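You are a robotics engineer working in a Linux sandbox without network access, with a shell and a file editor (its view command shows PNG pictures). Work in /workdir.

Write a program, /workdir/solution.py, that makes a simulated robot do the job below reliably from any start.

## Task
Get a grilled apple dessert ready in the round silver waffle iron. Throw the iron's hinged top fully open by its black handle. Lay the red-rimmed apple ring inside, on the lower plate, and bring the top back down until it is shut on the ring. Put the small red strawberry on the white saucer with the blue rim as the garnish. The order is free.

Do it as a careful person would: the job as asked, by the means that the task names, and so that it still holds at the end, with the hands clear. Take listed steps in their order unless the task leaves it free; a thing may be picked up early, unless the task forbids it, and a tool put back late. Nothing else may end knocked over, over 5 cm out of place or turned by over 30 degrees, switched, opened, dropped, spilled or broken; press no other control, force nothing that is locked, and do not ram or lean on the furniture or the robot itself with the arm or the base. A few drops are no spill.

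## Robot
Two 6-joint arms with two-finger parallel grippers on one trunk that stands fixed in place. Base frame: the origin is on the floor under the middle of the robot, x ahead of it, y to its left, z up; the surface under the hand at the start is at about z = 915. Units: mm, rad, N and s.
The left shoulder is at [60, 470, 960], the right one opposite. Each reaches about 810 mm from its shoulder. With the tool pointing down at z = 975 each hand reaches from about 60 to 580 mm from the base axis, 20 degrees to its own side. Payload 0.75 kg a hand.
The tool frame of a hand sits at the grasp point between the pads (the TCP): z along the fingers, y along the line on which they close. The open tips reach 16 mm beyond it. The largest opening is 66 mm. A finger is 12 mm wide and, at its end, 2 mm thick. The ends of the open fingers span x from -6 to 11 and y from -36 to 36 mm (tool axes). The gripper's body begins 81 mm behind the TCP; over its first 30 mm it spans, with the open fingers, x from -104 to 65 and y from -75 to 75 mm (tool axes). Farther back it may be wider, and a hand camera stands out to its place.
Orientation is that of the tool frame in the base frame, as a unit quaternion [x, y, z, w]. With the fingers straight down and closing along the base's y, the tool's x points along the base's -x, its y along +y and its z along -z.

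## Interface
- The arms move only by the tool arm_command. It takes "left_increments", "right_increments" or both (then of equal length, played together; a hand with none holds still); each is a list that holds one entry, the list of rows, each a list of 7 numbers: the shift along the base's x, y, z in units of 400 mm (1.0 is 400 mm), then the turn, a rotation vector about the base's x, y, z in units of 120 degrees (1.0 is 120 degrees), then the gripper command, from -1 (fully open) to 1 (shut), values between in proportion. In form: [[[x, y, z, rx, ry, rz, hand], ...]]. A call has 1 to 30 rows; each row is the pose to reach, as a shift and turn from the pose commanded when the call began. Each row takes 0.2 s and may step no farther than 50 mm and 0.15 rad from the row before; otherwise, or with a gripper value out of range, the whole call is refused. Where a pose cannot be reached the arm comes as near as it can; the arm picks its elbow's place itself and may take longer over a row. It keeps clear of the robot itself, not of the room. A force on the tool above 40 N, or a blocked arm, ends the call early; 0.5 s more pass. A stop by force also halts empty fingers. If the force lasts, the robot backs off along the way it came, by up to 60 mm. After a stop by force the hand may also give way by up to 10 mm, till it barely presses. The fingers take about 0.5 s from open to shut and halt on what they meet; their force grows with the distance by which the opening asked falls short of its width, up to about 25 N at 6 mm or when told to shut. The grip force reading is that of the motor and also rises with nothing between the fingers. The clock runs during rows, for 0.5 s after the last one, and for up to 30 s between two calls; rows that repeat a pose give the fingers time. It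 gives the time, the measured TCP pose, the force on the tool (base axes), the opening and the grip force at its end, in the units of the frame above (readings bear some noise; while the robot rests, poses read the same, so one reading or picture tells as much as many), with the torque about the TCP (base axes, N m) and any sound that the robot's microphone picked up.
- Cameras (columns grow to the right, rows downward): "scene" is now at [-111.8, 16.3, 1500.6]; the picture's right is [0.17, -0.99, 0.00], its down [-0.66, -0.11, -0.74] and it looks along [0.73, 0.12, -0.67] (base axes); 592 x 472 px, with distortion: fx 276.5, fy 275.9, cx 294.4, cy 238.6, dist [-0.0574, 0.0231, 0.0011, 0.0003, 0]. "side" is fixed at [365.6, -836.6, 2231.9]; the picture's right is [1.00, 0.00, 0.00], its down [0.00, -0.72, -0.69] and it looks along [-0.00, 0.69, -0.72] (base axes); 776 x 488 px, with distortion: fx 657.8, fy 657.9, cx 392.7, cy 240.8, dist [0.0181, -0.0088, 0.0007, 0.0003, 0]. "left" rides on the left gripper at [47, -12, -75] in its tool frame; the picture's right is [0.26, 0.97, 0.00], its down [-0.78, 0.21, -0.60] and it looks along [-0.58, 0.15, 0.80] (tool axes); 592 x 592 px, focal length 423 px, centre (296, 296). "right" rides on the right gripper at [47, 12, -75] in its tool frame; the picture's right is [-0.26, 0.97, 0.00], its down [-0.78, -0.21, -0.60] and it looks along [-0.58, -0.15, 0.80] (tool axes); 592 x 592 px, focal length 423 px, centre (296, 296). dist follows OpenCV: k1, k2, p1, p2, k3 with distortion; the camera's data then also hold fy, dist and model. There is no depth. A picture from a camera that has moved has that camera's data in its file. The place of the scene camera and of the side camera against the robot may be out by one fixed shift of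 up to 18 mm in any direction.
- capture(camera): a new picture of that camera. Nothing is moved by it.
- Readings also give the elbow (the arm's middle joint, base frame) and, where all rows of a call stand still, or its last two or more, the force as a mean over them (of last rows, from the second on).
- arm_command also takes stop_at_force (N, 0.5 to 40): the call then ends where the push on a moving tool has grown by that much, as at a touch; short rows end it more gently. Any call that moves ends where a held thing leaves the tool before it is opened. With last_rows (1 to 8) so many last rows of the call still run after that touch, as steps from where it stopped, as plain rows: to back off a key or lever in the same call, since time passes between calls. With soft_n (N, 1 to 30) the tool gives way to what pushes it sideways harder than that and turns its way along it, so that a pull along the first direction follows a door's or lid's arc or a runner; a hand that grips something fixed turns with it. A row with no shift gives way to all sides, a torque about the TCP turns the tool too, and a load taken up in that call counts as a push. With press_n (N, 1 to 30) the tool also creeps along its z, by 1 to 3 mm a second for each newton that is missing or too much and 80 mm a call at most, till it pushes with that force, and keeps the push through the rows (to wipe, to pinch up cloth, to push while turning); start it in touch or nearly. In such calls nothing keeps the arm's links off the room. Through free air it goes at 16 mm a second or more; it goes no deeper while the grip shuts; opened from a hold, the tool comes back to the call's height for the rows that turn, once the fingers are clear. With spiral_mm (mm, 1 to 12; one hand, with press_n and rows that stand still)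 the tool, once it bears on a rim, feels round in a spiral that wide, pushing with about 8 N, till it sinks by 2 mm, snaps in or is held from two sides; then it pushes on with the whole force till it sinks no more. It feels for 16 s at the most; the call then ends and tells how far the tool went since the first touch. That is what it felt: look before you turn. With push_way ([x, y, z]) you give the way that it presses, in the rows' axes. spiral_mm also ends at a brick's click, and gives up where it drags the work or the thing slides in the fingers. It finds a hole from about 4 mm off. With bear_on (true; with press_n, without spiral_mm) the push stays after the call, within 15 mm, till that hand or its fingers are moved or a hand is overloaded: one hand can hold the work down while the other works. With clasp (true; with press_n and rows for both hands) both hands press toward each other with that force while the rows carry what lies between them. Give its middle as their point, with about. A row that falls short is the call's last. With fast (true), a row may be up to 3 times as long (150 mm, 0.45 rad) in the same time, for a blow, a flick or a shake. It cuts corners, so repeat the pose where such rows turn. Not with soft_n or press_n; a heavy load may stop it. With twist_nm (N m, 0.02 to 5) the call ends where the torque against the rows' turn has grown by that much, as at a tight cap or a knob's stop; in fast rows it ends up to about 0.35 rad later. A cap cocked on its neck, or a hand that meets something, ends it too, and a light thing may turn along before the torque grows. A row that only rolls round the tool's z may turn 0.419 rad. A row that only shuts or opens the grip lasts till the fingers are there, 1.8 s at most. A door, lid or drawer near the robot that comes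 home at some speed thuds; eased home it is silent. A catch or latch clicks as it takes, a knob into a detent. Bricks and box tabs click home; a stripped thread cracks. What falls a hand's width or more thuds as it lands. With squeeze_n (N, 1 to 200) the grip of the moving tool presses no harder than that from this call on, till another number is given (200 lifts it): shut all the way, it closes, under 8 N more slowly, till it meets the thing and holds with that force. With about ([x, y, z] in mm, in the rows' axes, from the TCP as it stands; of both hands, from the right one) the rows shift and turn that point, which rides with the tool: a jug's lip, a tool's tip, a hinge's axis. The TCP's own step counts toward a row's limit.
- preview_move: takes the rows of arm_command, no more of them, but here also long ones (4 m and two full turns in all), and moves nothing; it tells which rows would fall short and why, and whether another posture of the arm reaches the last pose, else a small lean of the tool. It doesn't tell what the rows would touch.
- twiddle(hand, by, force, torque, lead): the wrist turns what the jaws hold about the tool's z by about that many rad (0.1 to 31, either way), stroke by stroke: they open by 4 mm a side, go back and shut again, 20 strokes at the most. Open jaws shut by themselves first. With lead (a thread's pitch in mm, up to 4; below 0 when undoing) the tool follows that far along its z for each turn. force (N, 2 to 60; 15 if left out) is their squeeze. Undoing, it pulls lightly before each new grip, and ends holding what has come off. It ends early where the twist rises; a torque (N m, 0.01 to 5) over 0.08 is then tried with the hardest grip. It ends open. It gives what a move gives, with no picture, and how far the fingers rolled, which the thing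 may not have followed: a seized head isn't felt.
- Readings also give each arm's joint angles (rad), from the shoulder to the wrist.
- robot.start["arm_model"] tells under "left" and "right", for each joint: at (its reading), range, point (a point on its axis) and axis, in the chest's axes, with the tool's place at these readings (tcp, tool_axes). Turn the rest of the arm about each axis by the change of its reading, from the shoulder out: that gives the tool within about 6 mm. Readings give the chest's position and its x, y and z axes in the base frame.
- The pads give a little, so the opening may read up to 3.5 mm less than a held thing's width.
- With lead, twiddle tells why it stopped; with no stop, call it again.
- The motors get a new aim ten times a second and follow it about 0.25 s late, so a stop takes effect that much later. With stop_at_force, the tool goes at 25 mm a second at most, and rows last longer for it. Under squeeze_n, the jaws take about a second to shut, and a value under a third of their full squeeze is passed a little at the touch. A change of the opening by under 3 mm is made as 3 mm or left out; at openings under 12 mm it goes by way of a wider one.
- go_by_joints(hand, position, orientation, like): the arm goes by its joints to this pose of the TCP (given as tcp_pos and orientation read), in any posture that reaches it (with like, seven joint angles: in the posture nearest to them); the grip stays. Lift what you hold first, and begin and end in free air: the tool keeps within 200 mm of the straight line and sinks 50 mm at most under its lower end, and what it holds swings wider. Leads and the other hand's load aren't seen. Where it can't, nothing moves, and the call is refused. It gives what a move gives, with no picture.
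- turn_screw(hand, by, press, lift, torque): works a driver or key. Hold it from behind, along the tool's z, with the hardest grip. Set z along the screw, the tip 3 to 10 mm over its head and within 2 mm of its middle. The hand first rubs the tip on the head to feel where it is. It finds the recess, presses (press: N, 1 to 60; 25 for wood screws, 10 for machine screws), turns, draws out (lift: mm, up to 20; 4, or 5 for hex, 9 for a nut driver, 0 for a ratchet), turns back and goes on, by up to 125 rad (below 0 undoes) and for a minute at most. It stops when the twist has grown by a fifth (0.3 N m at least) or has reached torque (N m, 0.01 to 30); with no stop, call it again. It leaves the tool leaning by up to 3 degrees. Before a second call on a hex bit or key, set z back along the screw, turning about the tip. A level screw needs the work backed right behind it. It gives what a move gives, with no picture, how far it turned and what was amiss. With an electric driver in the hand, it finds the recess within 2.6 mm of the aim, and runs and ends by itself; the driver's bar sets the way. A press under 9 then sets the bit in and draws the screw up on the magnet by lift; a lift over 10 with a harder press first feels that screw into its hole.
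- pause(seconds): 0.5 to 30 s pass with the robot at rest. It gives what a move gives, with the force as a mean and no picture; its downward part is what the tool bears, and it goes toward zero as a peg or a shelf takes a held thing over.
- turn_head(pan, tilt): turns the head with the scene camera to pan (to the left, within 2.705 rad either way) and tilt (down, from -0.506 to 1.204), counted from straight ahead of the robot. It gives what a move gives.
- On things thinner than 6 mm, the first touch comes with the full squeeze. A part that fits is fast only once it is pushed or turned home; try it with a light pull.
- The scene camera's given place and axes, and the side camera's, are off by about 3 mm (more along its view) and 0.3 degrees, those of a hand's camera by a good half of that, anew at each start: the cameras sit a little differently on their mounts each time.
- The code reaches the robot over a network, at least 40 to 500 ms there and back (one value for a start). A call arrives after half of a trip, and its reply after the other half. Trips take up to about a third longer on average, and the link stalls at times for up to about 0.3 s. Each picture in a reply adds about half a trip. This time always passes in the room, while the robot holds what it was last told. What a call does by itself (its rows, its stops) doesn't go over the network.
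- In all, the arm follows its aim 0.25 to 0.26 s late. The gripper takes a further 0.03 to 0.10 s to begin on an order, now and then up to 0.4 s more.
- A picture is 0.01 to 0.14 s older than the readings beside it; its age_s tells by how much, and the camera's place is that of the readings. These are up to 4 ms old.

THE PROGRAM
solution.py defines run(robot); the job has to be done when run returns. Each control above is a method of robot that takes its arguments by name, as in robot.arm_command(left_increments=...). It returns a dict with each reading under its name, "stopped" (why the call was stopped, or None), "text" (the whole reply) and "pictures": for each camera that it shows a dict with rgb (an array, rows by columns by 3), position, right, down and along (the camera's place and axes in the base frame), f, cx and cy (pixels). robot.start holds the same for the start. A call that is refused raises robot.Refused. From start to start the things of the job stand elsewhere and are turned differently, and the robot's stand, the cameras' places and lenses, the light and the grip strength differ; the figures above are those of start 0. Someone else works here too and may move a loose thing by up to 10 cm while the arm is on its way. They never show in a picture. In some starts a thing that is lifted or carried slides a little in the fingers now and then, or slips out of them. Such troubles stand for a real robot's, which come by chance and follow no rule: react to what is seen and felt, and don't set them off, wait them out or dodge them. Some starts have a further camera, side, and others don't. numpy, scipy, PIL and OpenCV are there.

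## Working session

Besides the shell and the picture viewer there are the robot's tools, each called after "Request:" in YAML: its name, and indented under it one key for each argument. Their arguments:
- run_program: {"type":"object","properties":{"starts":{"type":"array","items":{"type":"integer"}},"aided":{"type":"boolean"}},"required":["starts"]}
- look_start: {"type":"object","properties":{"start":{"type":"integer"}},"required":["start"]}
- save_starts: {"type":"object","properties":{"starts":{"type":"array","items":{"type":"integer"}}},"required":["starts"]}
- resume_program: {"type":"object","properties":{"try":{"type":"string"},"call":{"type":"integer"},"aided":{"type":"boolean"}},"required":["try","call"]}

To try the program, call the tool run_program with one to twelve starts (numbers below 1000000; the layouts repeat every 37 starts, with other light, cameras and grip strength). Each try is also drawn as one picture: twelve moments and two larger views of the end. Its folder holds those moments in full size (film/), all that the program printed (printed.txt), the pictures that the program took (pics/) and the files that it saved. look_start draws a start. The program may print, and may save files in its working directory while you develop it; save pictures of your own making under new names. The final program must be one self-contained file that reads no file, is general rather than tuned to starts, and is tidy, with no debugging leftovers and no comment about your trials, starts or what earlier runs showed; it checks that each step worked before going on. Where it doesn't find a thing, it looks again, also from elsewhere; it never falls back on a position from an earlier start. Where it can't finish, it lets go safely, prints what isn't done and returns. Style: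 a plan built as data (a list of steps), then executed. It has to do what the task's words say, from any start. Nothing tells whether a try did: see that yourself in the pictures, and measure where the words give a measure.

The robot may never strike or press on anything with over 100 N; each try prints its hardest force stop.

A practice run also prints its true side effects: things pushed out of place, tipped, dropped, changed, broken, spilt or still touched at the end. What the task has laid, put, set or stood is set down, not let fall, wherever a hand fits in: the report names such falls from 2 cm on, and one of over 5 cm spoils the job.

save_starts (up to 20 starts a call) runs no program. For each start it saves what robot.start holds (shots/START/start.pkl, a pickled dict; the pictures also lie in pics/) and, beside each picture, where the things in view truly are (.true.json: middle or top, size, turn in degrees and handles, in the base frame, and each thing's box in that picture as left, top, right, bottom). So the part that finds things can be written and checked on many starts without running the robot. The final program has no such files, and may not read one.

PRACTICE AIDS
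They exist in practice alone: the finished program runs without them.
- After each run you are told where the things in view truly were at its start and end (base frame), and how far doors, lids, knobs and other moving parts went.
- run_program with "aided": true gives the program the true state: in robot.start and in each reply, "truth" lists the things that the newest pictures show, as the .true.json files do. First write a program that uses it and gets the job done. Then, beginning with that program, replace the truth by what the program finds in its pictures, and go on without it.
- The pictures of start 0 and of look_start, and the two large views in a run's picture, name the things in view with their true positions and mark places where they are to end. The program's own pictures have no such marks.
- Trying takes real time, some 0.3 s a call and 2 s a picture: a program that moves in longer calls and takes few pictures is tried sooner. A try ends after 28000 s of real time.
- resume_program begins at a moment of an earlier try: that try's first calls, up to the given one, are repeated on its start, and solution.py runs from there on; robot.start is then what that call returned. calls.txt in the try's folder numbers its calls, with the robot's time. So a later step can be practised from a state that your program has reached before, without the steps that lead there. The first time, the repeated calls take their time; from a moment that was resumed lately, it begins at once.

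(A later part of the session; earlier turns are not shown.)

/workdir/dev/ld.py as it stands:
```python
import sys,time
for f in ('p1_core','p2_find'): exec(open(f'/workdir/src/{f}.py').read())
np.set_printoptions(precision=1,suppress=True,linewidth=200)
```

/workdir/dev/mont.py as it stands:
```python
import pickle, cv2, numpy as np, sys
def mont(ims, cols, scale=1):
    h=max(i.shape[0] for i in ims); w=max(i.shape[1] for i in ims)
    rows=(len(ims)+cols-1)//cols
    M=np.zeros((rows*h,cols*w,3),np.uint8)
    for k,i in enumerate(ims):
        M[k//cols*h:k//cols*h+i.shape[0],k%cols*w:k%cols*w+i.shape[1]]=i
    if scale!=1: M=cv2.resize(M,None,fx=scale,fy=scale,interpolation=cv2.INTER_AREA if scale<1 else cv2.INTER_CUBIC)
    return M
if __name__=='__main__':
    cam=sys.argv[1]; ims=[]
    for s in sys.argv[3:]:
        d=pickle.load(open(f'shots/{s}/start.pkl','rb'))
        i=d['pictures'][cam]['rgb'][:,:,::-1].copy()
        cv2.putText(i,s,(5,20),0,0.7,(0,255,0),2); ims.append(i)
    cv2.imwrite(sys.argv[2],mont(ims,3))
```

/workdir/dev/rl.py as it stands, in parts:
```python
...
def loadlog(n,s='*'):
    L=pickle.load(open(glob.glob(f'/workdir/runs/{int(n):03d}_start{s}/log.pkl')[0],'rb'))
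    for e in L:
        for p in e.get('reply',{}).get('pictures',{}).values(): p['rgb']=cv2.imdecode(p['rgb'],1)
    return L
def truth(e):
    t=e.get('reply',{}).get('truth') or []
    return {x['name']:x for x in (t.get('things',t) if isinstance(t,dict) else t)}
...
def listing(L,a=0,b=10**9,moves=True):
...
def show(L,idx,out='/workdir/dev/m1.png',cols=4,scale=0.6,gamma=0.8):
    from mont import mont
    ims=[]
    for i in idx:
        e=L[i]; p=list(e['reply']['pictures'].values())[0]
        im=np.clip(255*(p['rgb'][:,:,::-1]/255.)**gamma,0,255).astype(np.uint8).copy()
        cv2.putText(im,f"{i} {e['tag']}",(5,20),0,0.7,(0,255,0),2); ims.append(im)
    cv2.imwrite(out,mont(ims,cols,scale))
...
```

```bash
cd /workdir; head -c 29000 src/p3_job.py
```

```text
# ------------------------------------------------------------------------------------------ skills

# short: how far before the thing's middle the fingertips go; widths: the openings that mean it is held.
Food = namedtuple("Food", "name find short opening widths most_tilt")
BERRY = Food("strawberry", find_berry, -2.5, 48.0, (20, 37), 50)
RING = Food("apple ring", find_ring, 19.5, FULLY_OPEN, (50, 65.2), 16)
Load = namedtuple("Load", "hand food origin tilt")

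GENTLE, FIRM = 4.5, 15.0
LEAST_TILT = 12
HOVER = 60.0
ROOM = {"iron": 190.0, "saucer": 135.0, "ring": 90.0}

# The ring is wider than the jaws, so they take it by a chord of its rim.
TRIAL_SHORT, TRIAL_OPENING, TRIAL_HELD = 22.3, 54.0, 57.8
RING_CHORD, CHORD_SLOPE = 61.8, 0.65

# The handle is held from above up to HALF_WAY, and from the front beyond it.
LEVEL = np.array([[0, 0, 1.0], [-1, 0, 0], [0, -1, 0]])
HALF_WAY, NEARLY_OPEN = 52.0, 94.0
BAR_DEPTH = 5.0
AROUND_BAR, LOOSE_ON_BAR, BAR_WIDTHS = 36.0, 23.0, (10, 22)


def tip_pose(spot, heading, tilt, short, gap=1.7):
    """The pose that has the fingertips so far short of a spot and so far above it."""
    axes = attitude(heading, tilt)
    tips = spot - short * turn("z", heading)[:, 0] + (gap + TIP_HALF_WIDTH * np.sin(np.radians(tilt))) * UP
    return tips - TIP * axes[:, 2], axes


def tilt_for(hand, spot, short):
    """The least tilt with which the hand reaches a spot and can hover over it."""
    for tilt in range(LEAST_TILT, 90, 2):
        position, axes = tip_pose(spot, hand.heading(spot), tilt, short)
        if max(np.linalg.norm(hand.wrist(position - back * axes[:, 2], axes)) for back in (0, HOVER)) <= REACH:
            break
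    return tilt


class Job:
    """The robot's skills, and what it has last seen of the things."""

    def __init__(self, robot):
        self.robot = robot
        self.survey = Survey()
        self.hands = [Hand(robot, side, self.survey) for side in ("left", "right")]
        self.left = self.hands[0]
        self.places = {}
        self.lid_angle = 0.0
        self.bar_error = np.zeros(3)
        self.load = None
        self.on_handle = None

    # Getting about and searching

    def travel(self, hand, position, axes, height=COUNTER + 170):
        """Goes to a pose; if it is far, by a way that is no lower than that height."""
        start, start_axes = hand.pose
        if apart(start, position) > 110:
            if start[2] < height - 15:
                hand.move(hand.within_reach(np.r_[start[:2], height], start_axes), start_axes)
            if position[2] < height - 15:
                hand.move(hand.within_reach(np.r_[position[:2], height], axes), axes)
        hand.move(hand.within_reach(position, axes), axes)

    def park(self, hand):
        place = hand.chain.shoulder + [160, 70 * np.sign(hand.chain.shoulder[1]), 220]
        if np.linalg.norm(hand.pose[0] - place) > 40:
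            self.travel(hand, place, attitude(0, 0))

    def scene(self):
        return View(self.robot.capture(camera="scene")["pictures"]["scene"])

    def overview(self):
        for hand in self.hands:
            self.park(hand)
        return self.survey.corrected(self.scene())

    def views(self):
        """Ever more views of the counter: from the head, then from the hands as they pass over it."""
        yield self.overview()
        for hand in self.hands:
            hand.fingers(FULLY_OPEN)
            for y in np.sign(hand.chain.shoulder[1]) * np.array([600, 400, 200, 0]):
                self.travel(hand, np.array([320, y, COUNTER + 270]), attitude(0, 0))
                yield hand.look()
            self.park(hand)
        yield self.overview()

    def search(self, **finders):
        """Notes the places of the named things."""
        for view in self.views():
            found = {name: find(view) for name, find in finders.items()}
            self.places.update({name: place for name, place in found.items() if place is not None})
            note("search", found)
            finders = {name: find for name, find in finders.items() if found[name] is None}
            if not finders:
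                return
        raise Setback(f"the {' and the '.join(finders)} can't be found")

    def free_spot(self, start, suits, others):
        """The nearest spot on the counter that suits, with room from the other things there and on the way."""
        spots = lattice(np.arange(min(start[0], 370), 560, 10), np.arange(-300, 700, 10), [COUNTER])
        for name in set(others) & set(self.places):
            ways = np.linspace(start, spots, 12)[..., :2] - self.places[name][:2]
            gaps = np.linalg.norm(ways, axis=-1)
            spots = spots[(gaps[-1] > ROOM[name] + 10) & (gaps.min(0) >= np.minimum(gaps[0], ROOM[name]) - 1)]
        for spot in sorted(spots, key=lambda spot: apart(spot, start)):
            if suits(spot):
                return spot
        raise Setback("there is no free spot within reach")

    # Taking and putting down

    def close_in(self, hand, food, foot, tilt, distances=(150, HOVER)):
        """Comes to hover over a thing, looking at it on the way; gives its exact place."""
        hand.fingers(FULLY_OPEN)
        for back in distances:
            position, axes = tip_pose(foot, hand.heading(foot), tilt, food.short)
            self.travel(hand, position - back * axes[:, 2], axes)
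            seen = food.find(hand.look(), foot[2])
            note("close in", seen)
            if seen is None or apart(seen, foot) > 25:
                raise Setback(f"the {food.name} is no longer where it was")
            foot = seen
        return foot

    def check_load(self):
        hand, food = self.load[:2]
        if not food.widths[0] < hand.width < food.widths[1]:
            raise Setback(f"the {food.name} isn't in the fingers")

    def lift(self, load, height):
        self.load = load
        self.check_load()
        position, axes = load.hand.pose
        load.hand.move(position - 15 * axes[:, 2], axes, pace=6)
        self.check_load()
        load.hand.move(load.hand.within_reach(position + height * UP, axes), axes, pace=15)
        self.check_load()

    def carry(self, foot, height, tilt):
        """Takes the load to that height over a spot."""
        hand, food = self.load[:2]
        position, axes = tip_pose(foot, hand.heading(foot), tilt, food.short)
        hand.move(hand.within_reach(position + height * UP, axes), axes, pace=20)
        self.check_load()

    def let_go(self, hand, opening):
        """Opens the fingers; an order so near their opening that it is left out is made larger by a squeeze."""
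        if hand.fingers(opening) < opening - 0.9:
            hand.fingers(0, 2 * GENTLE)
            hand.fingers(opening)

    def set_down(self, foot, tilt):
        hand, food = self.load[:2]
        position, axes = tip_pose(foot, hand.heading(foot), tilt, food.short)
        hand.move(position + 14 * UP, axes, pace=12, within=3)
        peek(hand, "over")
        hand.move(position, axes, pace=3)
        peek(hand, "down")
        self.let_go(hand, food.opening)
        self.load = None
        hand.move(position - HOVER * axes[:, 2], axes, pace=8)

    # The strawberry

    def is_garnished(self):
        def find_anywhere(view):
            on_saucer = find_berry(view, COUNTER + SAUCER_WELL)
            saucer = self.places.get("saucer")
            within = on_saucer is not None and saucer is not None and apart(on_saucer, saucer) < SAUCER_RADIUS
            return on_saucer if within else find_berry(view)

        self.search(saucer=find_saucer)
        self.search(strawberry=find_anywhere)
        return apart(self.places["strawberry"], self.places["saucer"]) < 45

    def grasp_berry(self, hand, foot, tilt):
        foot = self.close_in(hand, BERRY, foot, tilt)
        position, axes = tip_pose(foot, hand.heading(foot), tilt, BERRY.short)
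        hand.fingers(BERRY.opening)
        hand.move(position - 30 * axes[:, 2], axes, pace=12, within=2)
        hand.move(position, axes, pace=4, within=2)
        hand.fingers(0, GENTLE)
        peek(hand, "berry held")
        self.lift(Load(hand, BERRY, foot, tilt), 60)

    def follow_saucer(self, hand, tilt):
        """Carries the strawberry over the saucer, wherever that now is; gives the tilt that this takes."""
        for _ in range(4):
            saucer = self.places["saucer"]
            needed = max(tilt, tilt_for(hand, saucer, BERRY.short))
            if needed > min(tilt + 10, BERRY.most_tilt):
                break
            self.carry(saucer, 60, needed)
            seen = find_saucer(hand.look(), saucer)
            if seen is None:
                seen = find_saucer(self.survey.corrected(self.scene()))
            note("saucer", seen)
            if seen is None:
                break
            self.places["saucer"] = seen
            if apart(seen, saucer) < 15:
                return needed
        raise Setback("the saucer is no longer where it was")

    def garnish(self):
        """Takes the strawberry to the saucer or, if no hand reaches both, to where the other hand gets it."""
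        berry, saucer = self.places["strawberry"], self.places["saucer"]

        def tilt_to(hand, *spots):
            return max(tilt_for(hand, spot, BERRY.short) for spot in spots)

        hand = min(self.hands, key=lambda hand: tilt_to(hand, berry, saucer))
        tilt = tilt_to(hand, berry, saucer)
        note("garnish", hand.side, tilt)
        if tilt <= 42:
            self.grasp_berry(hand, berry, tilt)
            tilt = self.follow_saucer(hand, tilt)
            self.set_down(self.places["saucer"] + SAUCER_WELL * UP, tilt)
            return
        hand, other = (min(self.hands, key=lambda hand: tilt_to(hand, spot)) for spot in (berry, saucer))
        tilt = min(max(tilt_to(hand, berry), 30), BERRY.most_tilt)
        if hand is other:
            self.grasp_berry(hand, berry, min(tilt_to(hand, berry, saucer), BERRY.most_tilt))
            tilt = self.follow_saucer(hand, self.load.tilt)
            self.set_down(self.places["saucer"] + SAUCER_WELL * UP, tilt)
            return
        self.search(ring=find_ring)
        spot = self.free_spot(berry, lambda spot: max(tilt_to(hand, spot), tilt_to(other, spot)) <= 30, ROOM)
        self.grasp_berry(hand, berry, tilt)
        self.carry(spot, 60, tilt)
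        hand.look()
        self.set_down(spot, tilt)

    # The ring

    def plate(self):
        return np.r_[self.places["iron"][:2], PLATE]

    def is_loaded(self):
        ring = find_ring(self.view_iron(), PLATE)
        note("loaded", ring)
        self.places.pop("ring", None)
        if ring is not None and apart(ring, self.plate()) < 110:
            self.places["ring"] = ring
        return "ring" in self.places and apart(ring, self.plate()) < 35

    def slide_ring(self, ring, goal):
        """Draws the ring toward the goal, with the fingertips on its face."""
        direction = (goal - ring) / apart(goal, ring)
        touch = ring + 15 * direction + RING_HEIGHT * UP
        stroke = min(apart(goal, ring) + 5, 130) * direction
        tilts = {hand: max(tilt_for(hand, touch + share * stroke, 0) for share in (0, 1)) for hand in self.hands}
        hand = min(tilts, key=tilts.get)
        tilt = int(np.clip(tilts[hand], 20, 50))
        touch += self.close_in(hand, RING, ring, tilt) - ring
        hand.fingers(0, GENTLE)
        position, axes = tip_pose(touch, hand.heading(touch), tilt, 0, gap=-5)
        hand.move(position + 16 * UP, axes, pace=12, within=2.5)
        hand.follow([(position + 16 * (1 - share) * UP, axes) for share in eased(6)], loaded=True)
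        peek(hand, "pressed")
        hand.follow([(position + share * stroke, axes) for share in eased(16)], loaded=True)
        peek(hand, "slid")
        hand.move(hand.within_reach(position + stroke + 40 * UP, axes), axes, pace=10)

    def bring_ring_near(self):
        """Slides the ring till it lies free and near enough for the left hand's grip; gives its place."""
        def near_enough(spot, spare=4):
            return tilt_for(self.left, spot, RING.short) <= RING.most_tilt - spare

        for _ in range(5):
            self.search(ring=find_ring)
            ring = self.places["ring"]
            others = {"iron", "saucer"} & set(self.places)
            if near_enough(ring, 0) and all(apart(ring, self.places[name]) > ROOM[name] - 15 for name in others):
                return ring
            self.slide_ring(ring, self.free_spot(ring, near_enough, others))
        raise Setback("the apple ring can't be brought within reach")

    def grasp_ring(self, ring, tilt):
        """Tries a shallow grip from several sides till the rim holds in it, then takes a deeper one there."""
        hand = self.left
        ring = self.close_in(hand, RING, ring, tilt)
        bearing = hand.heading(ring)
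        for swing in (-9, 9, 0, 18, -4, 14):
            position, axes = tip_pose(ring, bearing + swing, tilt, TRIAL_SHORT)
            ahead = turn("z", bearing + swing)[:, 0]
            hand.move(position - 5 * ahead + 12 * UP, axes, pace=12)
            hand.move(position - 5 * ahead, axes, pace=3)
            hand.move(position, axes, pace=2, within=1.3)
            peek(hand, f"trial {bearing + swing:.0f}")
            first = hand.fingers(TRIAL_OPENING, GENTLE)
            width = hand.wait(1.5)
            note("trial", first, width)
            hand.fingers(FULLY_OPEN)
            if width > TRIAL_HELD and first - width < 0.35:
                deeper = hand.pose[0] + (RING_CHORD - width) / CHORD_SLOPE * ahead
                hand.move(np.r_[deeper[:2], position[2]], axes, pace=2, within=1.3)
                hand.fingers(0, GENTLE)
                peek(hand, "ring held")
                return self.lift(Load(hand, RING, ring, tilt), PLATE - COUNTER + 30)
            hand.move(position - 8 * ahead + 30 * UP, axes, pace=8)
            ring = RING.find(hand.look())
            if ring is None:
                break
        raise Setback("the fingers get no hold on the apple ring")

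    def load_iron(self):
        if self.lid_angle < 85:
            self.open_lid()
        elif "ring" in self.places:
            self.slide_ring(self.places["ring"], self.plate())
        else:
            ring = self.bring_ring_near()
            tilt = max(tilt_for(self.left, spot, RING.short) for spot in (ring, self.plate()))
            self.grasp_ring(ring, tilt)
            self.carry(iron_points(self.places["iron"], [-40, 0, PLATE])[0, 0], 30, tilt)
            self.check_button(self.left.look(), strict=False)
            self.set_down(self.plate(), tilt)

    # The lid

    def view_iron(self):
        """Finds the iron's pose and its lid's angle in a hand picture from in front of it; gives that."""
        def find_pose(view):
            found = find_iron(view)
            return found and found[0]

        for _ in range(3):
            if "iron" not in self.places:
                self.search(iron=find_pose)
            iron = self.places.pop("iron")
            self.travel(self.left, iron_points(iron, [-245, -40, 1185])[0, 0], attitude(iron[2], 10))
            self.left.fingers(FULLY_OPEN)
            view = self.left.look()
            found = find_iron(view)
            note("iron", found, find_iron.score)
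            if found:
                self.places["iron"], self.lid_angle = found
                if apart(found[0], iron) < 30:
                    return view
        raise Setback("the iron can't be made out from close by")

    def check_button(self, view, strict=True):
        """Makes sure by its button that the iron still stands where it was seen."""
        expected = iron_points(self.places["iron"], BUTTON)[0, 0]
        gaps = [apart(button, expected) for button in find_buttons(view)]
        note("button", gaps)
        if min(gaps, default=np.inf if strict else 0) > 8:
            raise Setback("the iron is no longer where it was")

    def is_open(self):
        self.view_iron()
        return self.lid_angle > WIDE_OPEN - 2.5

    def is_shut(self):
        self.view_iron()
        return self.lid_angle == 0

    def bar_at(self, lid_angle):
        share = np.interp(lid_angle, [HALF_WAY, NEARLY_OPEN], [0, 1])
        return iron_points(self.places["iron"], BAR, lid_angle)[0, 0] + share * self.bar_error

    def handle_axes(self, pitch):
        """Fingers above and below the bar, swung out of the arm's plane so that the wrist stays bent."""
        iron = self.places["iron"]
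        bearing = self.left.heading(iron_points(iron, BAR, WIDE_OPEN)[0, 0]) - iron[2]
        side = 1 if bearing < 0 else -1
        swing = bearing + side * (13.5 + np.degrees(self.survey.errors("left")[4]))
        return turn("z", iron[2]) @ turn("y", pitch) @ turn("z", swing) @ LEVEL * [-side, -side, 1]

    def top_pitch(self):
        """The steepest pitch at which the hand reaches the handle of the open lid."""
        for pitch in range(10, -16, -2):
            axes = self.handle_axes(pitch)
            if np.linalg.norm(self.left.wrist(self.bar_at(WIDE_OPEN) - BAR_DEPTH * axes[:, 2], axes)) <= REACH:
                break
        return pitch

    def handle_pose(self, lid_angle, from_front, back=0.0):
        axes = self.handle_axes(self.top_pitch() if from_front else np.interp(lid_angle, [0, HALF_WAY], [38, 48]))
        return self.bar_at(lid_angle) - (BAR_DEPTH + back) * axes[:, 2], axes

    def view_bar(self):
        """Measures the raised handle from just in front of it."""
        self.left.move(*self.handle_pose(self.lid_angle, True, 38), pace=12)
        bar = find_bar(self.left.look(), self.places["iron"], self.lid_angle)
        note("bar", bar, find_bar.score)
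        if bar is None:
            raise Setback("the handle isn't where it should be")
        self.lid_angle = lid_angle_at(self.places["iron"], bar)
        self.bar_error = bar - iron_points(self.places["iron"], BAR, self.lid_angle)[0, 0]
        note("angle", self.lid_angle, self.bar_error)

    def grip_bar(self, from_front):
        self.left.fingers(0, FIRM)
        self.on_handle = "front" if from_front else "above"
        peek(self.left, "gripped")
        self.check_bar()

    def check_bar(self):
        if not BAR_WIDTHS[0] < self.left.width < BAR_WIDTHS[1]:
            self.on_handle = None
            raise Setback("the handle isn't in the fingers")

    def take_handle(self):
        from_front = self.lid_angle > 0
        if from_front:
            self.left.fingers(AROUND_BAR)
            self.travel(self.left, *self.handle_pose(self.lid_angle, True, 140))
            self.view_bar()
        else:
            self.travel(self.left, *self.handle_pose(0, False, 70))
            self.check_button(self.left.look())
            self.left.fingers(AROUND_BAR)
            self.left.move(*self.handle_pose(0, False, 25), pace=12, within=3)
        self.left.move(*self.handle_pose(self.lid_angle, from_front), pace=6, within=3.5)
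        self.grip_bar(from_front)

    def swing_lid(self, end):
        """Takes the held handle along its arc."""
        angles = self.lid_angle + (end - self.lid_angle) * eased(int(abs(end - self.lid_angle) / 2.2) + 5)
        self.left.follow([self.handle_pose(angle, self.on_handle == "front") for angle in angles], loaded=True)
        self.lid_angle = end
        peek(self.left, f"swung {end}")
        self.check_bar()

    def change_grip(self, from_front):
        """Turns the hand about the bar, which rests between the loosened fingers meanwhile."""
        self.left.fingers(LOOSE_ON_BAR)
        start, (end, end_axes) = self.handle_pose(HALF_WAY, not from_front), self.handle_pose(HALF_WAY, from_front)
        spin = vector(end_axes @ start[1].T)
        self.left.follow([(start[0] + (end - start[0] + 4 * UP) * share, matrix(spin * share) @ start[1])
                          for share in eased(12)], loaded=True)
        peek(self.left, "turned")
        self.grip_bar(from_front)

    def leave_handle(self, back):
        from_front, self.on_handle = self.on_handle == "front", None
        self.left.fingers(AROUND_BAR)
        peek(self.left, "released")
        self.left.move(*self.handle_pose(self.lid_angle, from_front, back), pace=8)

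    def open_lid(self):
        self.take_handle()
        if self.on_handle == "above":
            self.swing_lid(HALF_WAY)
            self.change_grip(True)
        if self.lid_angle < NEARLY_OPEN - 6:
            self.swing_lid(NEARLY_OPEN)
            self.leave_handle(30)
            self.view_bar()
            self.left.move(*self.handle_pose(self.lid_angle, True), pace=6, within=3.5)
            self.grip_bar(True)
        self.swing_lid(WIDE_OPEN + 1.5)
        self.leave_handle(140)

    def lower_lid(self):
        if self.on_handle == "front":
            self.swing_lid(HALF_WAY)
            self.change_grip(False)
        self.swing_lid(0.5)
        self.leave_handle(70)

    def shut_lid(self):
        self.take_handle()
        self.lower_lid()

    # Beginning, mishaps and end

    def has_bearings(self):
        return len(self.survey.matched_at) == len(self.hands)

    def get_bearings(self):
        """Takes the scene picture that the hand pictures are matched with, and one of these for each hand."""
        for hand in self.hands:
            self.park(hand)
        self.survey.reference = self.scene()
        for hand in self.hands:
            for place in ([], [330, 330, 1150], [330, 150, 1120]):
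                if place and hand.side not in self.survey.matched_at:
                    self.travel(hand, np.array(place) * [1, np.sign(hand.chain.shoulder[1]), 1], attitude(0, 0))
                if hand.side not in self.survey.matched_at:
                    hand.look()

    def put_back(self):
        """Returns what a hand still holds to where it came from; a lid that would fall is lowered."""
        if self.load:
            self.check_load()
            hand, _, origin, tilt = self.load
            self.carry(origin, max(20, hand.pose[0][2] - TIP - origin[2]), tilt)
            self.set_down(origin, tilt)
        if self.on_handle:
            position, axes = self.left.pose
            self.lid_angle = lid_angle_at(self.places["iron"], position + BAR_DEPTH * axes[:, 2])
            self.check_bar()
            if self.lid_angle < 85:
                self.lower_lid()

    def withdraw(self, hand):
        hand.fingers(max(hand.opening, min(FULLY_OPEN, hand.width + 20)))
        position, axes = hand.pose
        if apart(position, hand.chain.shoulder) > 220:
            hand.move(hand.within_reach(position - 70 * axes[:, 2], axes), axes, pace=10)

    def recover(self):
        """After a mishap, frees the hands and gets them clear."""
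        for action, *arguments in [(self.put_back,)] + [(self.withdraw, hand) for hand in self.hands]:
            try:
                action(*arguments)
            except (Setback, self.robot.Refused) as trouble:
                print(f"While getting clear: {trouble}")
        self.load = self.on_handle = None

    def hands_are_clear(self):
        return all(apart(hand.pose[0], hand.chain.shoulder) < 220 for hand in self.hands)

    def clear_hands(self):
        for hand in self.hands:
            self.park(hand)


# -------------------------------------------------------------------------------------------- plan

Step = namedtuple("Step", "aim do done needs")
PLAN = [
    Step("find the bearings", Job.get_bearings, Job.has_bearings, None),
    Step("put the strawberry on the saucer", Job.garnish, Job.is_garnished, "find the bearings"),
    Step("throw the iron open", Job.open_lid, Job.is_open, "find the bearings"),
    Step("lay the ring on the plate", Job.load_iron, Job.is_loaded, "throw the iron open"),
    Step("shut the iron on the ring", Job.shut_lid, Job.is_shut, "lay the ring on the plate"),
    Step("see that the strawberry is still on the saucer", Job.garnish, Job.is_garnished,
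         "put the strawberry on the saucer"),
    Step("take the hands away", Job.clear_hands, Job.hands_are_clear, None),
]
ATTEMPTS = 6


def carry_out(job, step):
    """Works at a step till its check passes; tells whether it did."""
    for attempts_left in range(ATTEMPTS, -1, -1):
        try:
            if step.done(job):
                return True
            if attempts_left:
                step.do(job)
        except (Setback, job.robot.Refused) as trouble:
            print(f"To {step.aim}: {trouble}")
            note("TROUBLE", trouble)
            job.recover()
    return False


def run(robot):
    job, undone = Job(robot), []
    for step in PLAN:
        if step.needs in undone or not carry_out(job, step):
            undone.append(step.aim)
    print("Not done: " + "; ".join(undone) if undone else "The dessert is ready.")
```

```bash
cd /workdir; cat src/harness.py dev/lib.py dev/rl.py; ls runs/012_start19 runs/012_start19/film; cd dev; python3 rl.py 012 19 125 175
```

```text
# ======================================================== DEV HARNESS
import pickle, time, traceback
np.set_printoptions(precision=1, suppress=True, linewidth=200)
LOG = []
def slim(r):
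    r = dict(r)
    if 'pictures' in r:
        r['pictures'] = {c: {**p, 'rgb': cv2.imencode('.jpg', p['rgb'], [1, 96, cv2.IMWRITE_JPEG_SAMPLING_FACTOR, cv2.IMWRITE_JPEG_SAMPLING_FACTOR_444])[1]} for c, p in r['pictures'].items() if c != 'side' or 'taken' in r}
    return r
def note(*a):
    s = ' '.join(str(round(x, 2)) if isinstance(x, float) else str(x) for x in a)
    LOG.append(dict(kind='note', text=s))
def peek(hand, tag):
    hand.robot.capture(camera=hand.side); LOG[-1]['tag'] = tag
class Spy:
    def __init__(s, robot):
        s.r = robot; s.start = robot.start; s.Refused = robot.Refused
        LOG.append(dict(kind='start', reply=slim(robot.start)))
    def __getattr__(s, name):
        def call(**kw):
            r = getattr(s.r, name)(**kw)
            LOG.append(dict(kind=name, args=kw, reply=slim(r), tag=''))
            return r
        return call
def _wrap():
    look, follow, learn = Hand.look, Hand.follow, Survey.learn
    def look2(h):
        v = look(h); e = [x for x in LOG if x['kind'] == 'capture'][-1]
        e.update(tag='look', position=v.position, axes=v.axes, clear=np.packbits(v.clear), state=h.survey.state.copy(), pose=h.pose, q=h.joints, mount=h.mount - h.given_mount[0], ok=h.survey.ok, jump=h.survey.jump)
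        return v
    def learn2(s, side, place):
        a = place(s.errors(side)); s.ok = learn(s, side, place); b = place(s.errors(side))
        s.jump = np.r_[b.position - a.position, np.degrees(vector(b.axes @ a.axes.T))]
        return s.ok
    def follow2(h, poses, **k):
        q0, qa0 = h.joints, h.chain.inverse(*h.aim, h.joints)
        try: follow(h, poses, **k)
        finally: LOG[-1].update(q0=q0, qa0=qa0, q=h.joints, qa=h.chain.inverse(*h.aim, h.joints), qd=h.joints_for(*poses[-1], h.joints), rows=len(poses), goal=poses[-1], pose=h.pose, lagerr=h.lag_errors.copy(), side=h.side, loaded=k.get('loaded', False))
    Hand.look, Hand.follow, Survey.learn = look2, follow2, learn2
_wrap()
_run = globals().get('experiment') or run
def run(robot):
    try: _run(Spy(robot))
    except Exception: print(traceback.format_exc()[-700:])
    finally: pickle.dump(LOG, open('log.pkl', 'wb'))
exec(open('/workdir/dev/ld.py').read())
from rl import loadlog,truth,show,listing
from mont import mont
def view(e):
    v=View(list(e['reply']['pictures'].values())[0]); 
    if 'position' in e: v=v.placed(e['position'],e['axes']); v.clear=np.unpackbits(e['clear'])[:592*592].reshape(592,592)>0
    return v
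def fine(v,f):
    th=np.arange(0,360,2.); rs=np.arange(30,40,0.1)
    for it in range(2):
        P=f+[0,0,8]+np.stack([circle(r,th) for r in rs])
        c,seen=v.sample(v.rgb[...,1].copy(),P)
        g=-np.gradient(cv2.GaussianBlur(c,(0,0),sigmaX=0.7,sigmaY=3),axis=0)
        r=rs[g.argmax(0)]; ok=seen.all(0)&(abs(r-34.8)<3); a=np.radians(th[ok])
        A=np.column_stack([np.ones(len(a)),np.cos(a),np.sin(a),np.cos(16*a),np.sin(16*a)])
        c=np.linalg.lstsq(A,r[ok],rcond=None)[0]; f=f+[c[1],c[2],0]
    return f,np.degrees(np.arctan2(c[4],c[3]))/16
import pickle,cv2,numpy as np,glob,sys
np.set_printoptions(precision=1,suppress=True,linewidth=200)
def loadlog(n,s='*'):
    L=pickle.load(open(glob.glob(f'/workdir/runs/{int(n):03d}_start{s}/log.pkl')[0],'rb'))
    for e in L:
        for p in e.get('reply',{}).get('pictures',{}).values(): p['rgb']=cv2.imdecode(p['rgb'],1)
    return L
def truth(e):
    t=e.get('reply',{}).get('truth') or []
    return {x['name']:x for x in (t.get('things',t) if isinstance(t,dict) else t)}
def tstr(e):
    T=truth(e); o=[]
    if 'waffle iron lid' in T: o.append(f"lid {T['waffle iron lid']['now']}")
    for n,k in(('waffle iron','I'),('apple ring','R'),('hulled strawberry','B'),('china saucer','S')):
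        if n in T and 'centre' in T[n]: o.append(k+str([int(x) for x in T[n]['centre']]).replace(' ','')+(f"t{T[n]['tilt']}" if T[n].get('tilt') else '')+(f"y{T[n]['yaw']}" if k=='I' and T[n]['yaw']!=-90 else ''))
    return ' '.join(o)
def listing(L,a=0,b=10**9,moves=True):
    for i,e in enumerate(L):
        if not a<=i<=b: continue
        if e['kind']=='note': print(i,'#',e['text'])
        elif e['kind']=='capture': print(i,'pic',e['args']['camera'],e['tag'],*((e['ok'],e['jump']) if 'ok' in e else ()),tstr(e))
        elif e['kind']=='arm_command' and (moves or e['reply']['stopped']):
            sd=[k for k in e['args'] if 'incr' in k][0].split('_')[0]; r=e['reply']
            if 'goal' in e: print(i,sd[0],'L' if e['loaded'] else '',e['goal'][0].round(),'err',e['pose'][0]-e['goal'][0],'F',np.array(r[sd+'_wrist_force']).round(),'w',r[sd+'_width'],r['stopped'] or '')
            else: print(i,sd[0],'w',r[sd+'_width'],r[sd+'_gripper_force'],r['stopped'] or '')
def show(L,idx,out='/workdir/dev/m1.png',cols=4,scale=0.6,gamma=0.8):
    from mont import mont
    ims=[]
    for i in idx:
        e=L[i]; p=list(e['reply']['pictures'].values())[0]
        im=np.clip(255*(p['rgb'][:,:,::-1]/255.)**gamma,0,255).astype(np.uint8).copy()
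        cv2.putText(im,f"{i} {e['tag']}",(5,20),0,0.7,(0,255,0),2); ims.append(im)
    cv2.imwrite(out,mont(ims,cols,scale))
if __name__=='__main__':
    L=loadlog(sys.argv[1],sys.argv[2]); listing(L,*[int(x) for x in sys.argv[3:]])
runs/012_start19:
calls.txt
film
film.png
log.pkl
pics
printed.txt
solution.py

runs/012_start19/film:
00_0s.png
01_12s.png
02_42s.png
03_62s.png
04_102s.png
05_129s.png
06_186s.png
07_232s.png
08_275s.png
09_329s.png
10_381s.png
11_381s.png
125 l  [382.   5. 934.] err [ 1.1  0.1 -1.3] F [-5.  8.  2.] w 65.9 
126 l  [382.   5. 934.] err [ 0.8 -0.1 -1.3] F [-6.  9. -1.] w 65.9 
127 l  [382.   5. 934.] err [-0.9 -0.  -1.5] F [-14.  18.  -4.] w 65.9 
128 pic left trial -65 lid 99.6 I[553,260,957] R[397,-18,919] B[366,-309,939] S[363,-311,927]
129 l w 58.6 4.3 
131 # trial 58.6 58.6
132 l w 65.4 0.1 
133 l  [384.  -1. 934.] err [-0.7  1.  -0.2] F [-16.  23.  -4.] w 65.4 
134 l w 61.9 3.7 
135 pic left ring held lid 99.6 I[553,260,957] R[397,-21,919] B[366,-309,939] S[363,-311,927]
136 l  [382.   1. 948.] err [-0.   0.4 -0.8] F [-3.  2. -9.] w 61.9 
137 l  [ 366.   24. 1024.] err [ 0.  -0.3  1.4] F [-2.  4. -9.] w 61.9 
138 l  [ 490.  269. 1025.] err [ -66.3 -127.9   -0.4] F [ 2. -3.  1.] w 38.2 stopped in row 8 (left hand): the held thing left the tool; the commanded pose is now the measured one
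139 # TROUBLE the left arm was stopped: stopped in row 8 (left hand): the held thing left the tool; the commanded pose is now the measured one
140 l w 57.9 0.1 
141 l  [ 413.  151. 1093.] err [ 1.6 -0.5 11.7] F [ -3.   2. -11.] w 57.9 
142 r w 21.0 0.1 
143 l  [ 305.  219. 1185.] err [ 1.  -1.6  9.2] F [ 3. -3. -4.] w 57.9 
144 l w 65.9 0.1 
145 pic left look True [ 0.   0.1 -0.6  0.  -0.   0. ] lid 99.6 I[553,260,957] R[-318,563,4] B[366,-309,939] S[363,-311,927]
146 # iron [array([551. , 259.4,   0.2]), np.float64(98.88888888888889)] [0.06, 0.71]
147 # loaded None
148 l  [ 220.  540. 1180.] err [ 3.4 -0.3  9.9] F [-2. -2. -2.] w 65.9 
149 pic scene  lid 99.6 R[-318,563,4] B[366,-309,939] S[363,-311,927]
150 # search {'ring': None}
151 l  [ 320.  600. 1185.] err [ 1.8 -0.9  7.2] F [-11.  -7. -14.] w 65.9 
152 pic left look True [-1.1 -0.1 -0.   0.2  0.1 -0.1] lid 99.6 R[-318,563,4] B[366,-309,939] S[363,-311,927]
153 # search {'ring': None}
154 l  [ 320.  400. 1185.] err [-0.9  2.3  8.8] F [-11.   5. -15.] w 65.9 
155 pic left look True [ 0.6  0.1 -0.1 -0.1 -0.1  0. ] lid 99.6 I[553,260,957] R[-318,563,4] B[366,-309,939] S[363,-311,927]
156 # search {'ring': None}
157 l  [ 315.  205. 1185.] err [1.8 0.6 9.2] F [-13.  14. -19.] w 65.9 
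158 pic left look True [ 0.2  0.1  0.  -0.1 -0.   0. ] lid 99.6 I[553,260,957] R[-318,563,4] B[366,-309,939] S[363,-311,927]
159 # search {'ring': None}
160 l  [ 239.  149. 1185.] err [ 2.6 -0.2 11.4] F [ 1. -1.  5.] w 65.9 
161 pic left look True [ 0.2 -0.4  0.6  0.   0.   0. ] lid 99.6 I[553,260,957] R[-318,563,4] B[366,-309,939] S[363,-311,927]
162 # search {'ring': None}
163 l  [ 220.  540. 1180.] err [ 1.1 -3.   9.4] F [ -6.  -5. -11.] w 65.9 
164 r w 65.4 0.0 
165 r  [ 320. -600. 1185.] err [-2.   1.2  1.8] F [-10.   6.  -9.] w 65.4 
166 pic right look True [ 0.3  0.7  0.2 -0.2  0.1 -0.1] lid 99.6 R[-318,563,4] B[366,-309,939] S[363,-311,927]
167 # search {'ring': None}
168 r  [ 320. -400. 1185.] err [1.  0.1 2.3] F [-10.  -3. -11.] w 65.4 
169 pic right look True [ 0.1  0.1  0.3  0.1 -0.  -0. ] lid 99.6 R[-318,563,4] B[366,-309,939] S[363,-311,927]
170 # search {'ring': None}
171 r  [ 315. -205. 1185.] err [ 0.5  0.9 -0.2] F [-11. -12. -15.] w 65.4 
172 pic right look True [ 0.3  0.1 -0.7  0.   0.1  0. ] lid 99.6 R[-318,563,4] B[366,-309,939] S[363,-311,927]
173 # search {'ring': None}
174 r  [ 238. -147. 1185.] err [0.5 1.1 0.1] F [ -7. -13. -14.] w 65.4 
175 pic right look True [-0.2 -0.  -0.2  0.1 -0.1 -0. ] lid 99.6 R[-318,563,4] B[366,-309,939] S[363,-311,927]
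```

View /workdir/runs/012_start19/film.png

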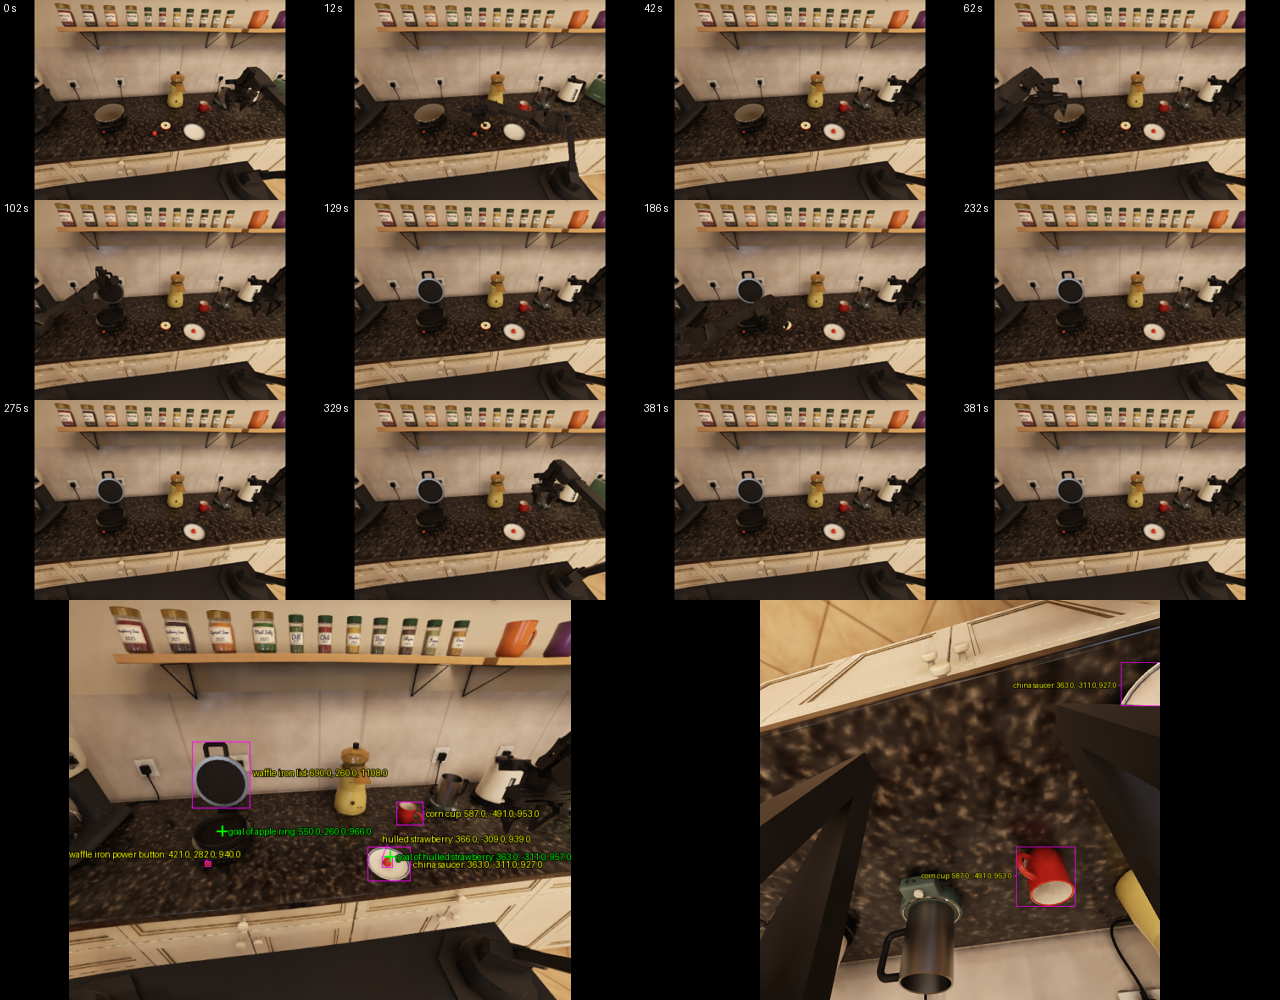

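```bash
cd /workdir/dev; cat > b1.py <<'E'
exec(open("lib.py").read())
L=loadlog(12,19)
for i in (137,138,140,141): print(i,L[i]['reply']['text'][:900],'\n')
print([k for k in L[138]['reply']])
print(np.array(L[138]['args']['left_increments'][0]).round(3)[:10])
show(L,[128,135,145,46],cols=4)
E
python3 b1.py; cat ../runs/012_start19/printed.txt | head -30
```

```text
137 t: 185.6
left_tcp_pos: [369.4, 17.5, 1027.2]
left_orientation: [0.515, 0.849, -0.061, 0.102]
left_wrist_force: [-1.8, 4.0, -9.4]
left_wrist_torque: [-0.32, -0.09, -0.02]
left_width: 61.9
left_gripper_force: 3.1
left_joint angles: [0.962, 0.532, 0.0, 0.929, 0.03, 1.447, -0.131]
left_elbow: [176.9, 303.1, 1188.0]
right_tcp_pos: [227.9, -541.0, 1184.7]
right_orientation: [0.004, 1.0, 0.005, 0.01]
right_wrist_force: [-2.2, 1.2, -1.0]
right_wrist_torque: [-0.03, -0.07, 0.01]
right_width: 1.0
right_gripper_force: 0.0
right_joint angles: [-0.419, -0.494, 0.0, 1.609, 0.019, 2.012, -0.403]
right_elbow: [-22.1, -432.9, 1252.0]
left joints allow a turn about the tool's z of: [2.793, -3.142]
chest position: [0.1, 0.0, 960.0]
chest axes: [[1.0, 0.0, 0.0], [0.0, 1.0, 0.0], [0.0, 0.0, 1.0]]
head pan, tilt: [-0.124, 0.595] 

138 t: 188.5
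left_tcp_pos: [428.4, 136.0, 1025.8]
left_orientation: [0.368, 0.922, -0.046, 0.108]
left_wrist_force: [1.6, -2.8, 0.8]
left_wrist_torque: [0.06, -0.03, 0.05]
left_width: 38.2
left_gripper_force: 0.1
left_joint angles: [0.731, 0.321, 0.0, 1.269, 0.012, 1.318, -0.031]
left_elbow: [173.0, 368.9, 1226.0]
right_tcp_pos: [227.9, -541.1, 1184.7]
right_orientation: [0.005, 1.0, 0.005, 0.01]
right_wrist_force: [-0.2, 1.5, -2.5]
right_wrist_torque: [-0.1, 0.01, -0.06]
right_width: 1.0
right_gripper_force: 0.1
right_joint angles: [-0.419, -0.494, 0.0, 1.609, 0.019, 2.012, -0.403]
right_elbow: [-22.1, -432.9, 1252.0]
left joints allow a turn about the tool's z of: [2.967, -2.967]
chest position: [0.1, 0.0, 960.0]
chest axes: [[1.0, 0.0, 0.0], [0.0, 1.0, 0.0], [0.0, 0.0, 1.0]]
head pan, tilt: [-0.124, 0.595]
heard: thud, thud
stopped in row 8 (left hand): the held thing left the tool; the c 

140 t: 189.9
left_tcp_pos: [428.3, 136.5, 1025.9]
left_orientation: [0.369, 0.922, -0.044, 0.106]
left_wrist_force: [-7.8, 7.3, -6.1]
left_mean force: [-6.62, 6.29, -5.01]
left_wrist_torque: [-0.27, -0.19, -0.01]
left_width: 57.9
left_gripper_force: 0.1
left_joint angles: [0.731, 0.321, 0.0, 1.267, 0.01, 1.323, -0.031]
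left_elbow: [173.0, 368.9, 1226.0]
right_tcp_pos: [227.9, -541.1, 1184.8]
right_orientation: [0.005, 1.0, 0.005, 0.01]
right_wrist_force: [-0.4, 1.2, -0.6]
right_mean force: [-0.36, 1.53, -1.38]
right_wrist_torque: [-0.1, 0.08, -0.04]
right_width: 1.0
right_gripper_force: 0.0
right_joint angles: [-0.421, -0.494, 0.0, 1.609, 0.019, 2.012, -0.403]
right_elbow: [-22.1, -432.9, 1252.0]
left joints allow a turn about the tool's z of: [2.967, -2.967]
chest position: [0.1, 0.0, 960.0]
chest axes: [[1.0, 0.0, 0.0], [0.0, 1.0, 0.0], [0.0, 0.0, 1.0]]
head pan, tilt: [-0.124, 0.595]
hear 

141 t: 192.2
left_tcp_pos: [419.8, 145.6, 1106.4]
left_orientation: [0.369, 0.921, -0.047, 0.114]
left_wrist_force: [-3.2, 1.8, -10.9]
left_wrist_torque: [-0.24, -0.2, 0.03]
left_width: 57.9
left_gripper_force: 0.0
left_joint angles: [0.73, 0.293, 0.0, 1.042, 0.01, 1.559, -0.031]
left_elbow: [167.0, 374.0, 1229.9]
right_tcp_pos: [227.9, -541.2, 1184.8]
right_orientation: [0.005, 1.0, 0.005, 0.01]
right_wrist_force: [0.3, 2.1, -0.9]
right_wrist_torque: [-0.08, 0.01, -0.06]
right_width: 1.0
right_gripper_force: 0.0
right_joint angles: [-0.421, -0.494, 0.0, 1.609, 0.019, 2.012, -0.403]
right_elbow: [-22.1, -432.9, 1252.0]
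left joints allow a turn about the tool's z of: [2.967, -2.967]
chest position: [0.1, 0.0, 960.0]
chest axes: [[1.0, 0.0, 0.0], [0.0, 1.0, 0.0], [0.0, 0.0, 1.0]]
head pan, tilt: [-0.124, 0.595] 

['stopped', 'text', 't', 'left_tcp_pos', 'left_orientation', 'left_wrist_force', 'left_wrist_torque', 'left_width', 'left_gripper_force', 'left_joint angles', 'left_elbow', 'right_tcp_pos', 'right_orientation', 'right_wrist_force', 'right_wrist_torque', 'right_width', 'right_gripper_force', 'right_joint angles', 'right_elbow', "left joints allow a turn about the tool's z of", 'chest position', 'chest axes', 'head pan, tilt', 'heard', 'stopped in row 8 (left hand)', 'truth', 'pictures']
[[ 0.   0.  -0.   0.   0.   0.   1. ]
 [ 0.   0.  -0.   0.   0.   0.   1. ]
 [ 0.   0.1 -0.   0.   0.   0.   1. ]
 [ 0.1  0.1 -0.   0.   0.   0.1  1. ]
 [ 0.1  0.2 -0.   0.   0.   0.1  1. ]
 [ 0.1  0.2 -0.   0.   0.   0.1  1. ]
 [ 0.1  0.3 -0.   0.   0.   0.1  1. ]
 [ 0.2  0.3 -0.   0.   0.   0.2  1. ]
 [ 0.2  0.4 -0.   0.   0.   0.2  1. ]
 [ 0.2  0.5 -0.   0.   0.   0.2  1. ]]
To throw the iron open: the iron is no longer where it was
To lay the ring on the plate: the left arm was stopped: stopped in row 8 (left hand): the held thing left the tool; the commanded pose is now the measured one
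While getting clear: the apple ring isn't in the fingers
To lay the ring on the plate: the ring can't be found
To lay the ring on the plate: the ring can't be found
To lay the ring on the plate: the ring can't be found
To lay the ring on the plate: the ring can't be found
To lay the ring on the plate: the ring can't be found
Not done: lay the ring on the plate; shut the iron on the ring
```

View /workdir/dev/m1.png

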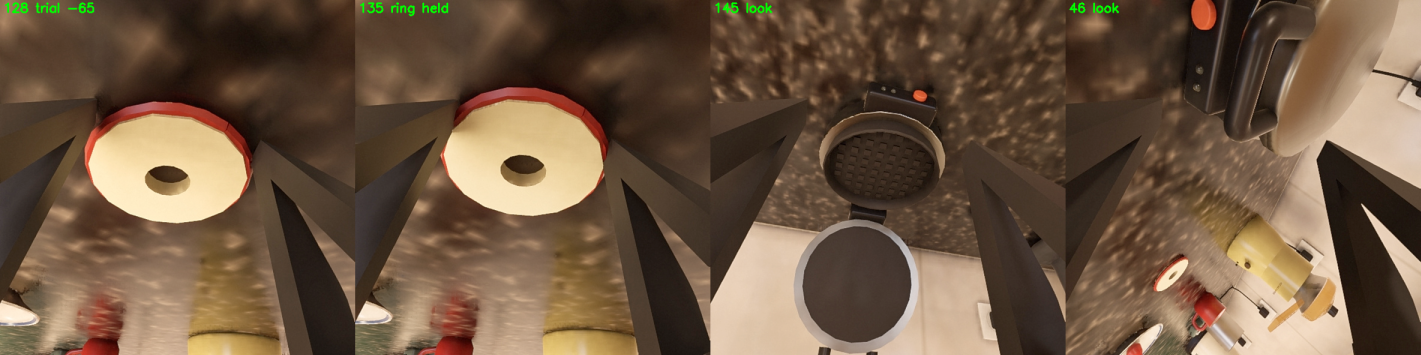

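```bash
cd /workdir/dev; cat > b1.py <<'E'
exec(open("lib.py").read())
L=loadlog(12,19)
for i in (134,135,136,137,138,140,141,142,143): print(i,L[i]['reply']['t'],L[i]['reply'].get('heard'),list(L[i]['reply']['pictures']),truth(L[i]).get('apple ring'))
for s in (0,4):
    L=loadlog(12,s)
    i0=[i for i,e in enumerate(L) if e.get('tag')=='ring held'][0]
    listing(L,i0-1,i0+14)
E
python3 b1.py; grep -n "" ../runs/012_start19/calls.txt | sed -n 108,122p | cut -c1-200
```

```text
134 182.2 None [] {'name': 'apple ring', 'centre': [397.0, -21.0, 919.0], 'size': [72.0, 68.0, 8.0], 'yaw': 93.0, 'tilt': 0, 'foot_top_z': [915.0, 923.0]}
108:108 182.2 s arm_command
109:109 182.3 s capture
110:110 183.7 s arm_command
111:111 185.6 s arm_command
112:112 188.5 s arm_command
113:113 189.9 s arm_command
114:114 192.2 s arm_command
115:115 193.6 s arm_command
116:116 196.3 s arm_command
117:117 197.7 s arm_command
118:118 197.7 s capture
119:119 201.9 s arm_command
120:120 202.0 s capture
121:121 203.6 s arm_command
122:122 203.7 s captureTraceback (most recent call last):
  File "/workdir/dev/b1.py", line 3, in <module>
    for i in (134,135,136,137,138,140,141,142,143): print(i,L[i]['reply']['t'],L[i]['reply'].get('heard'),list(L[i]['reply']['pictures']),truth(L[i]).get('apple ring'))
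                                                            ~~~~~~~~~~~~~^^^^^
KeyError: 't'
```

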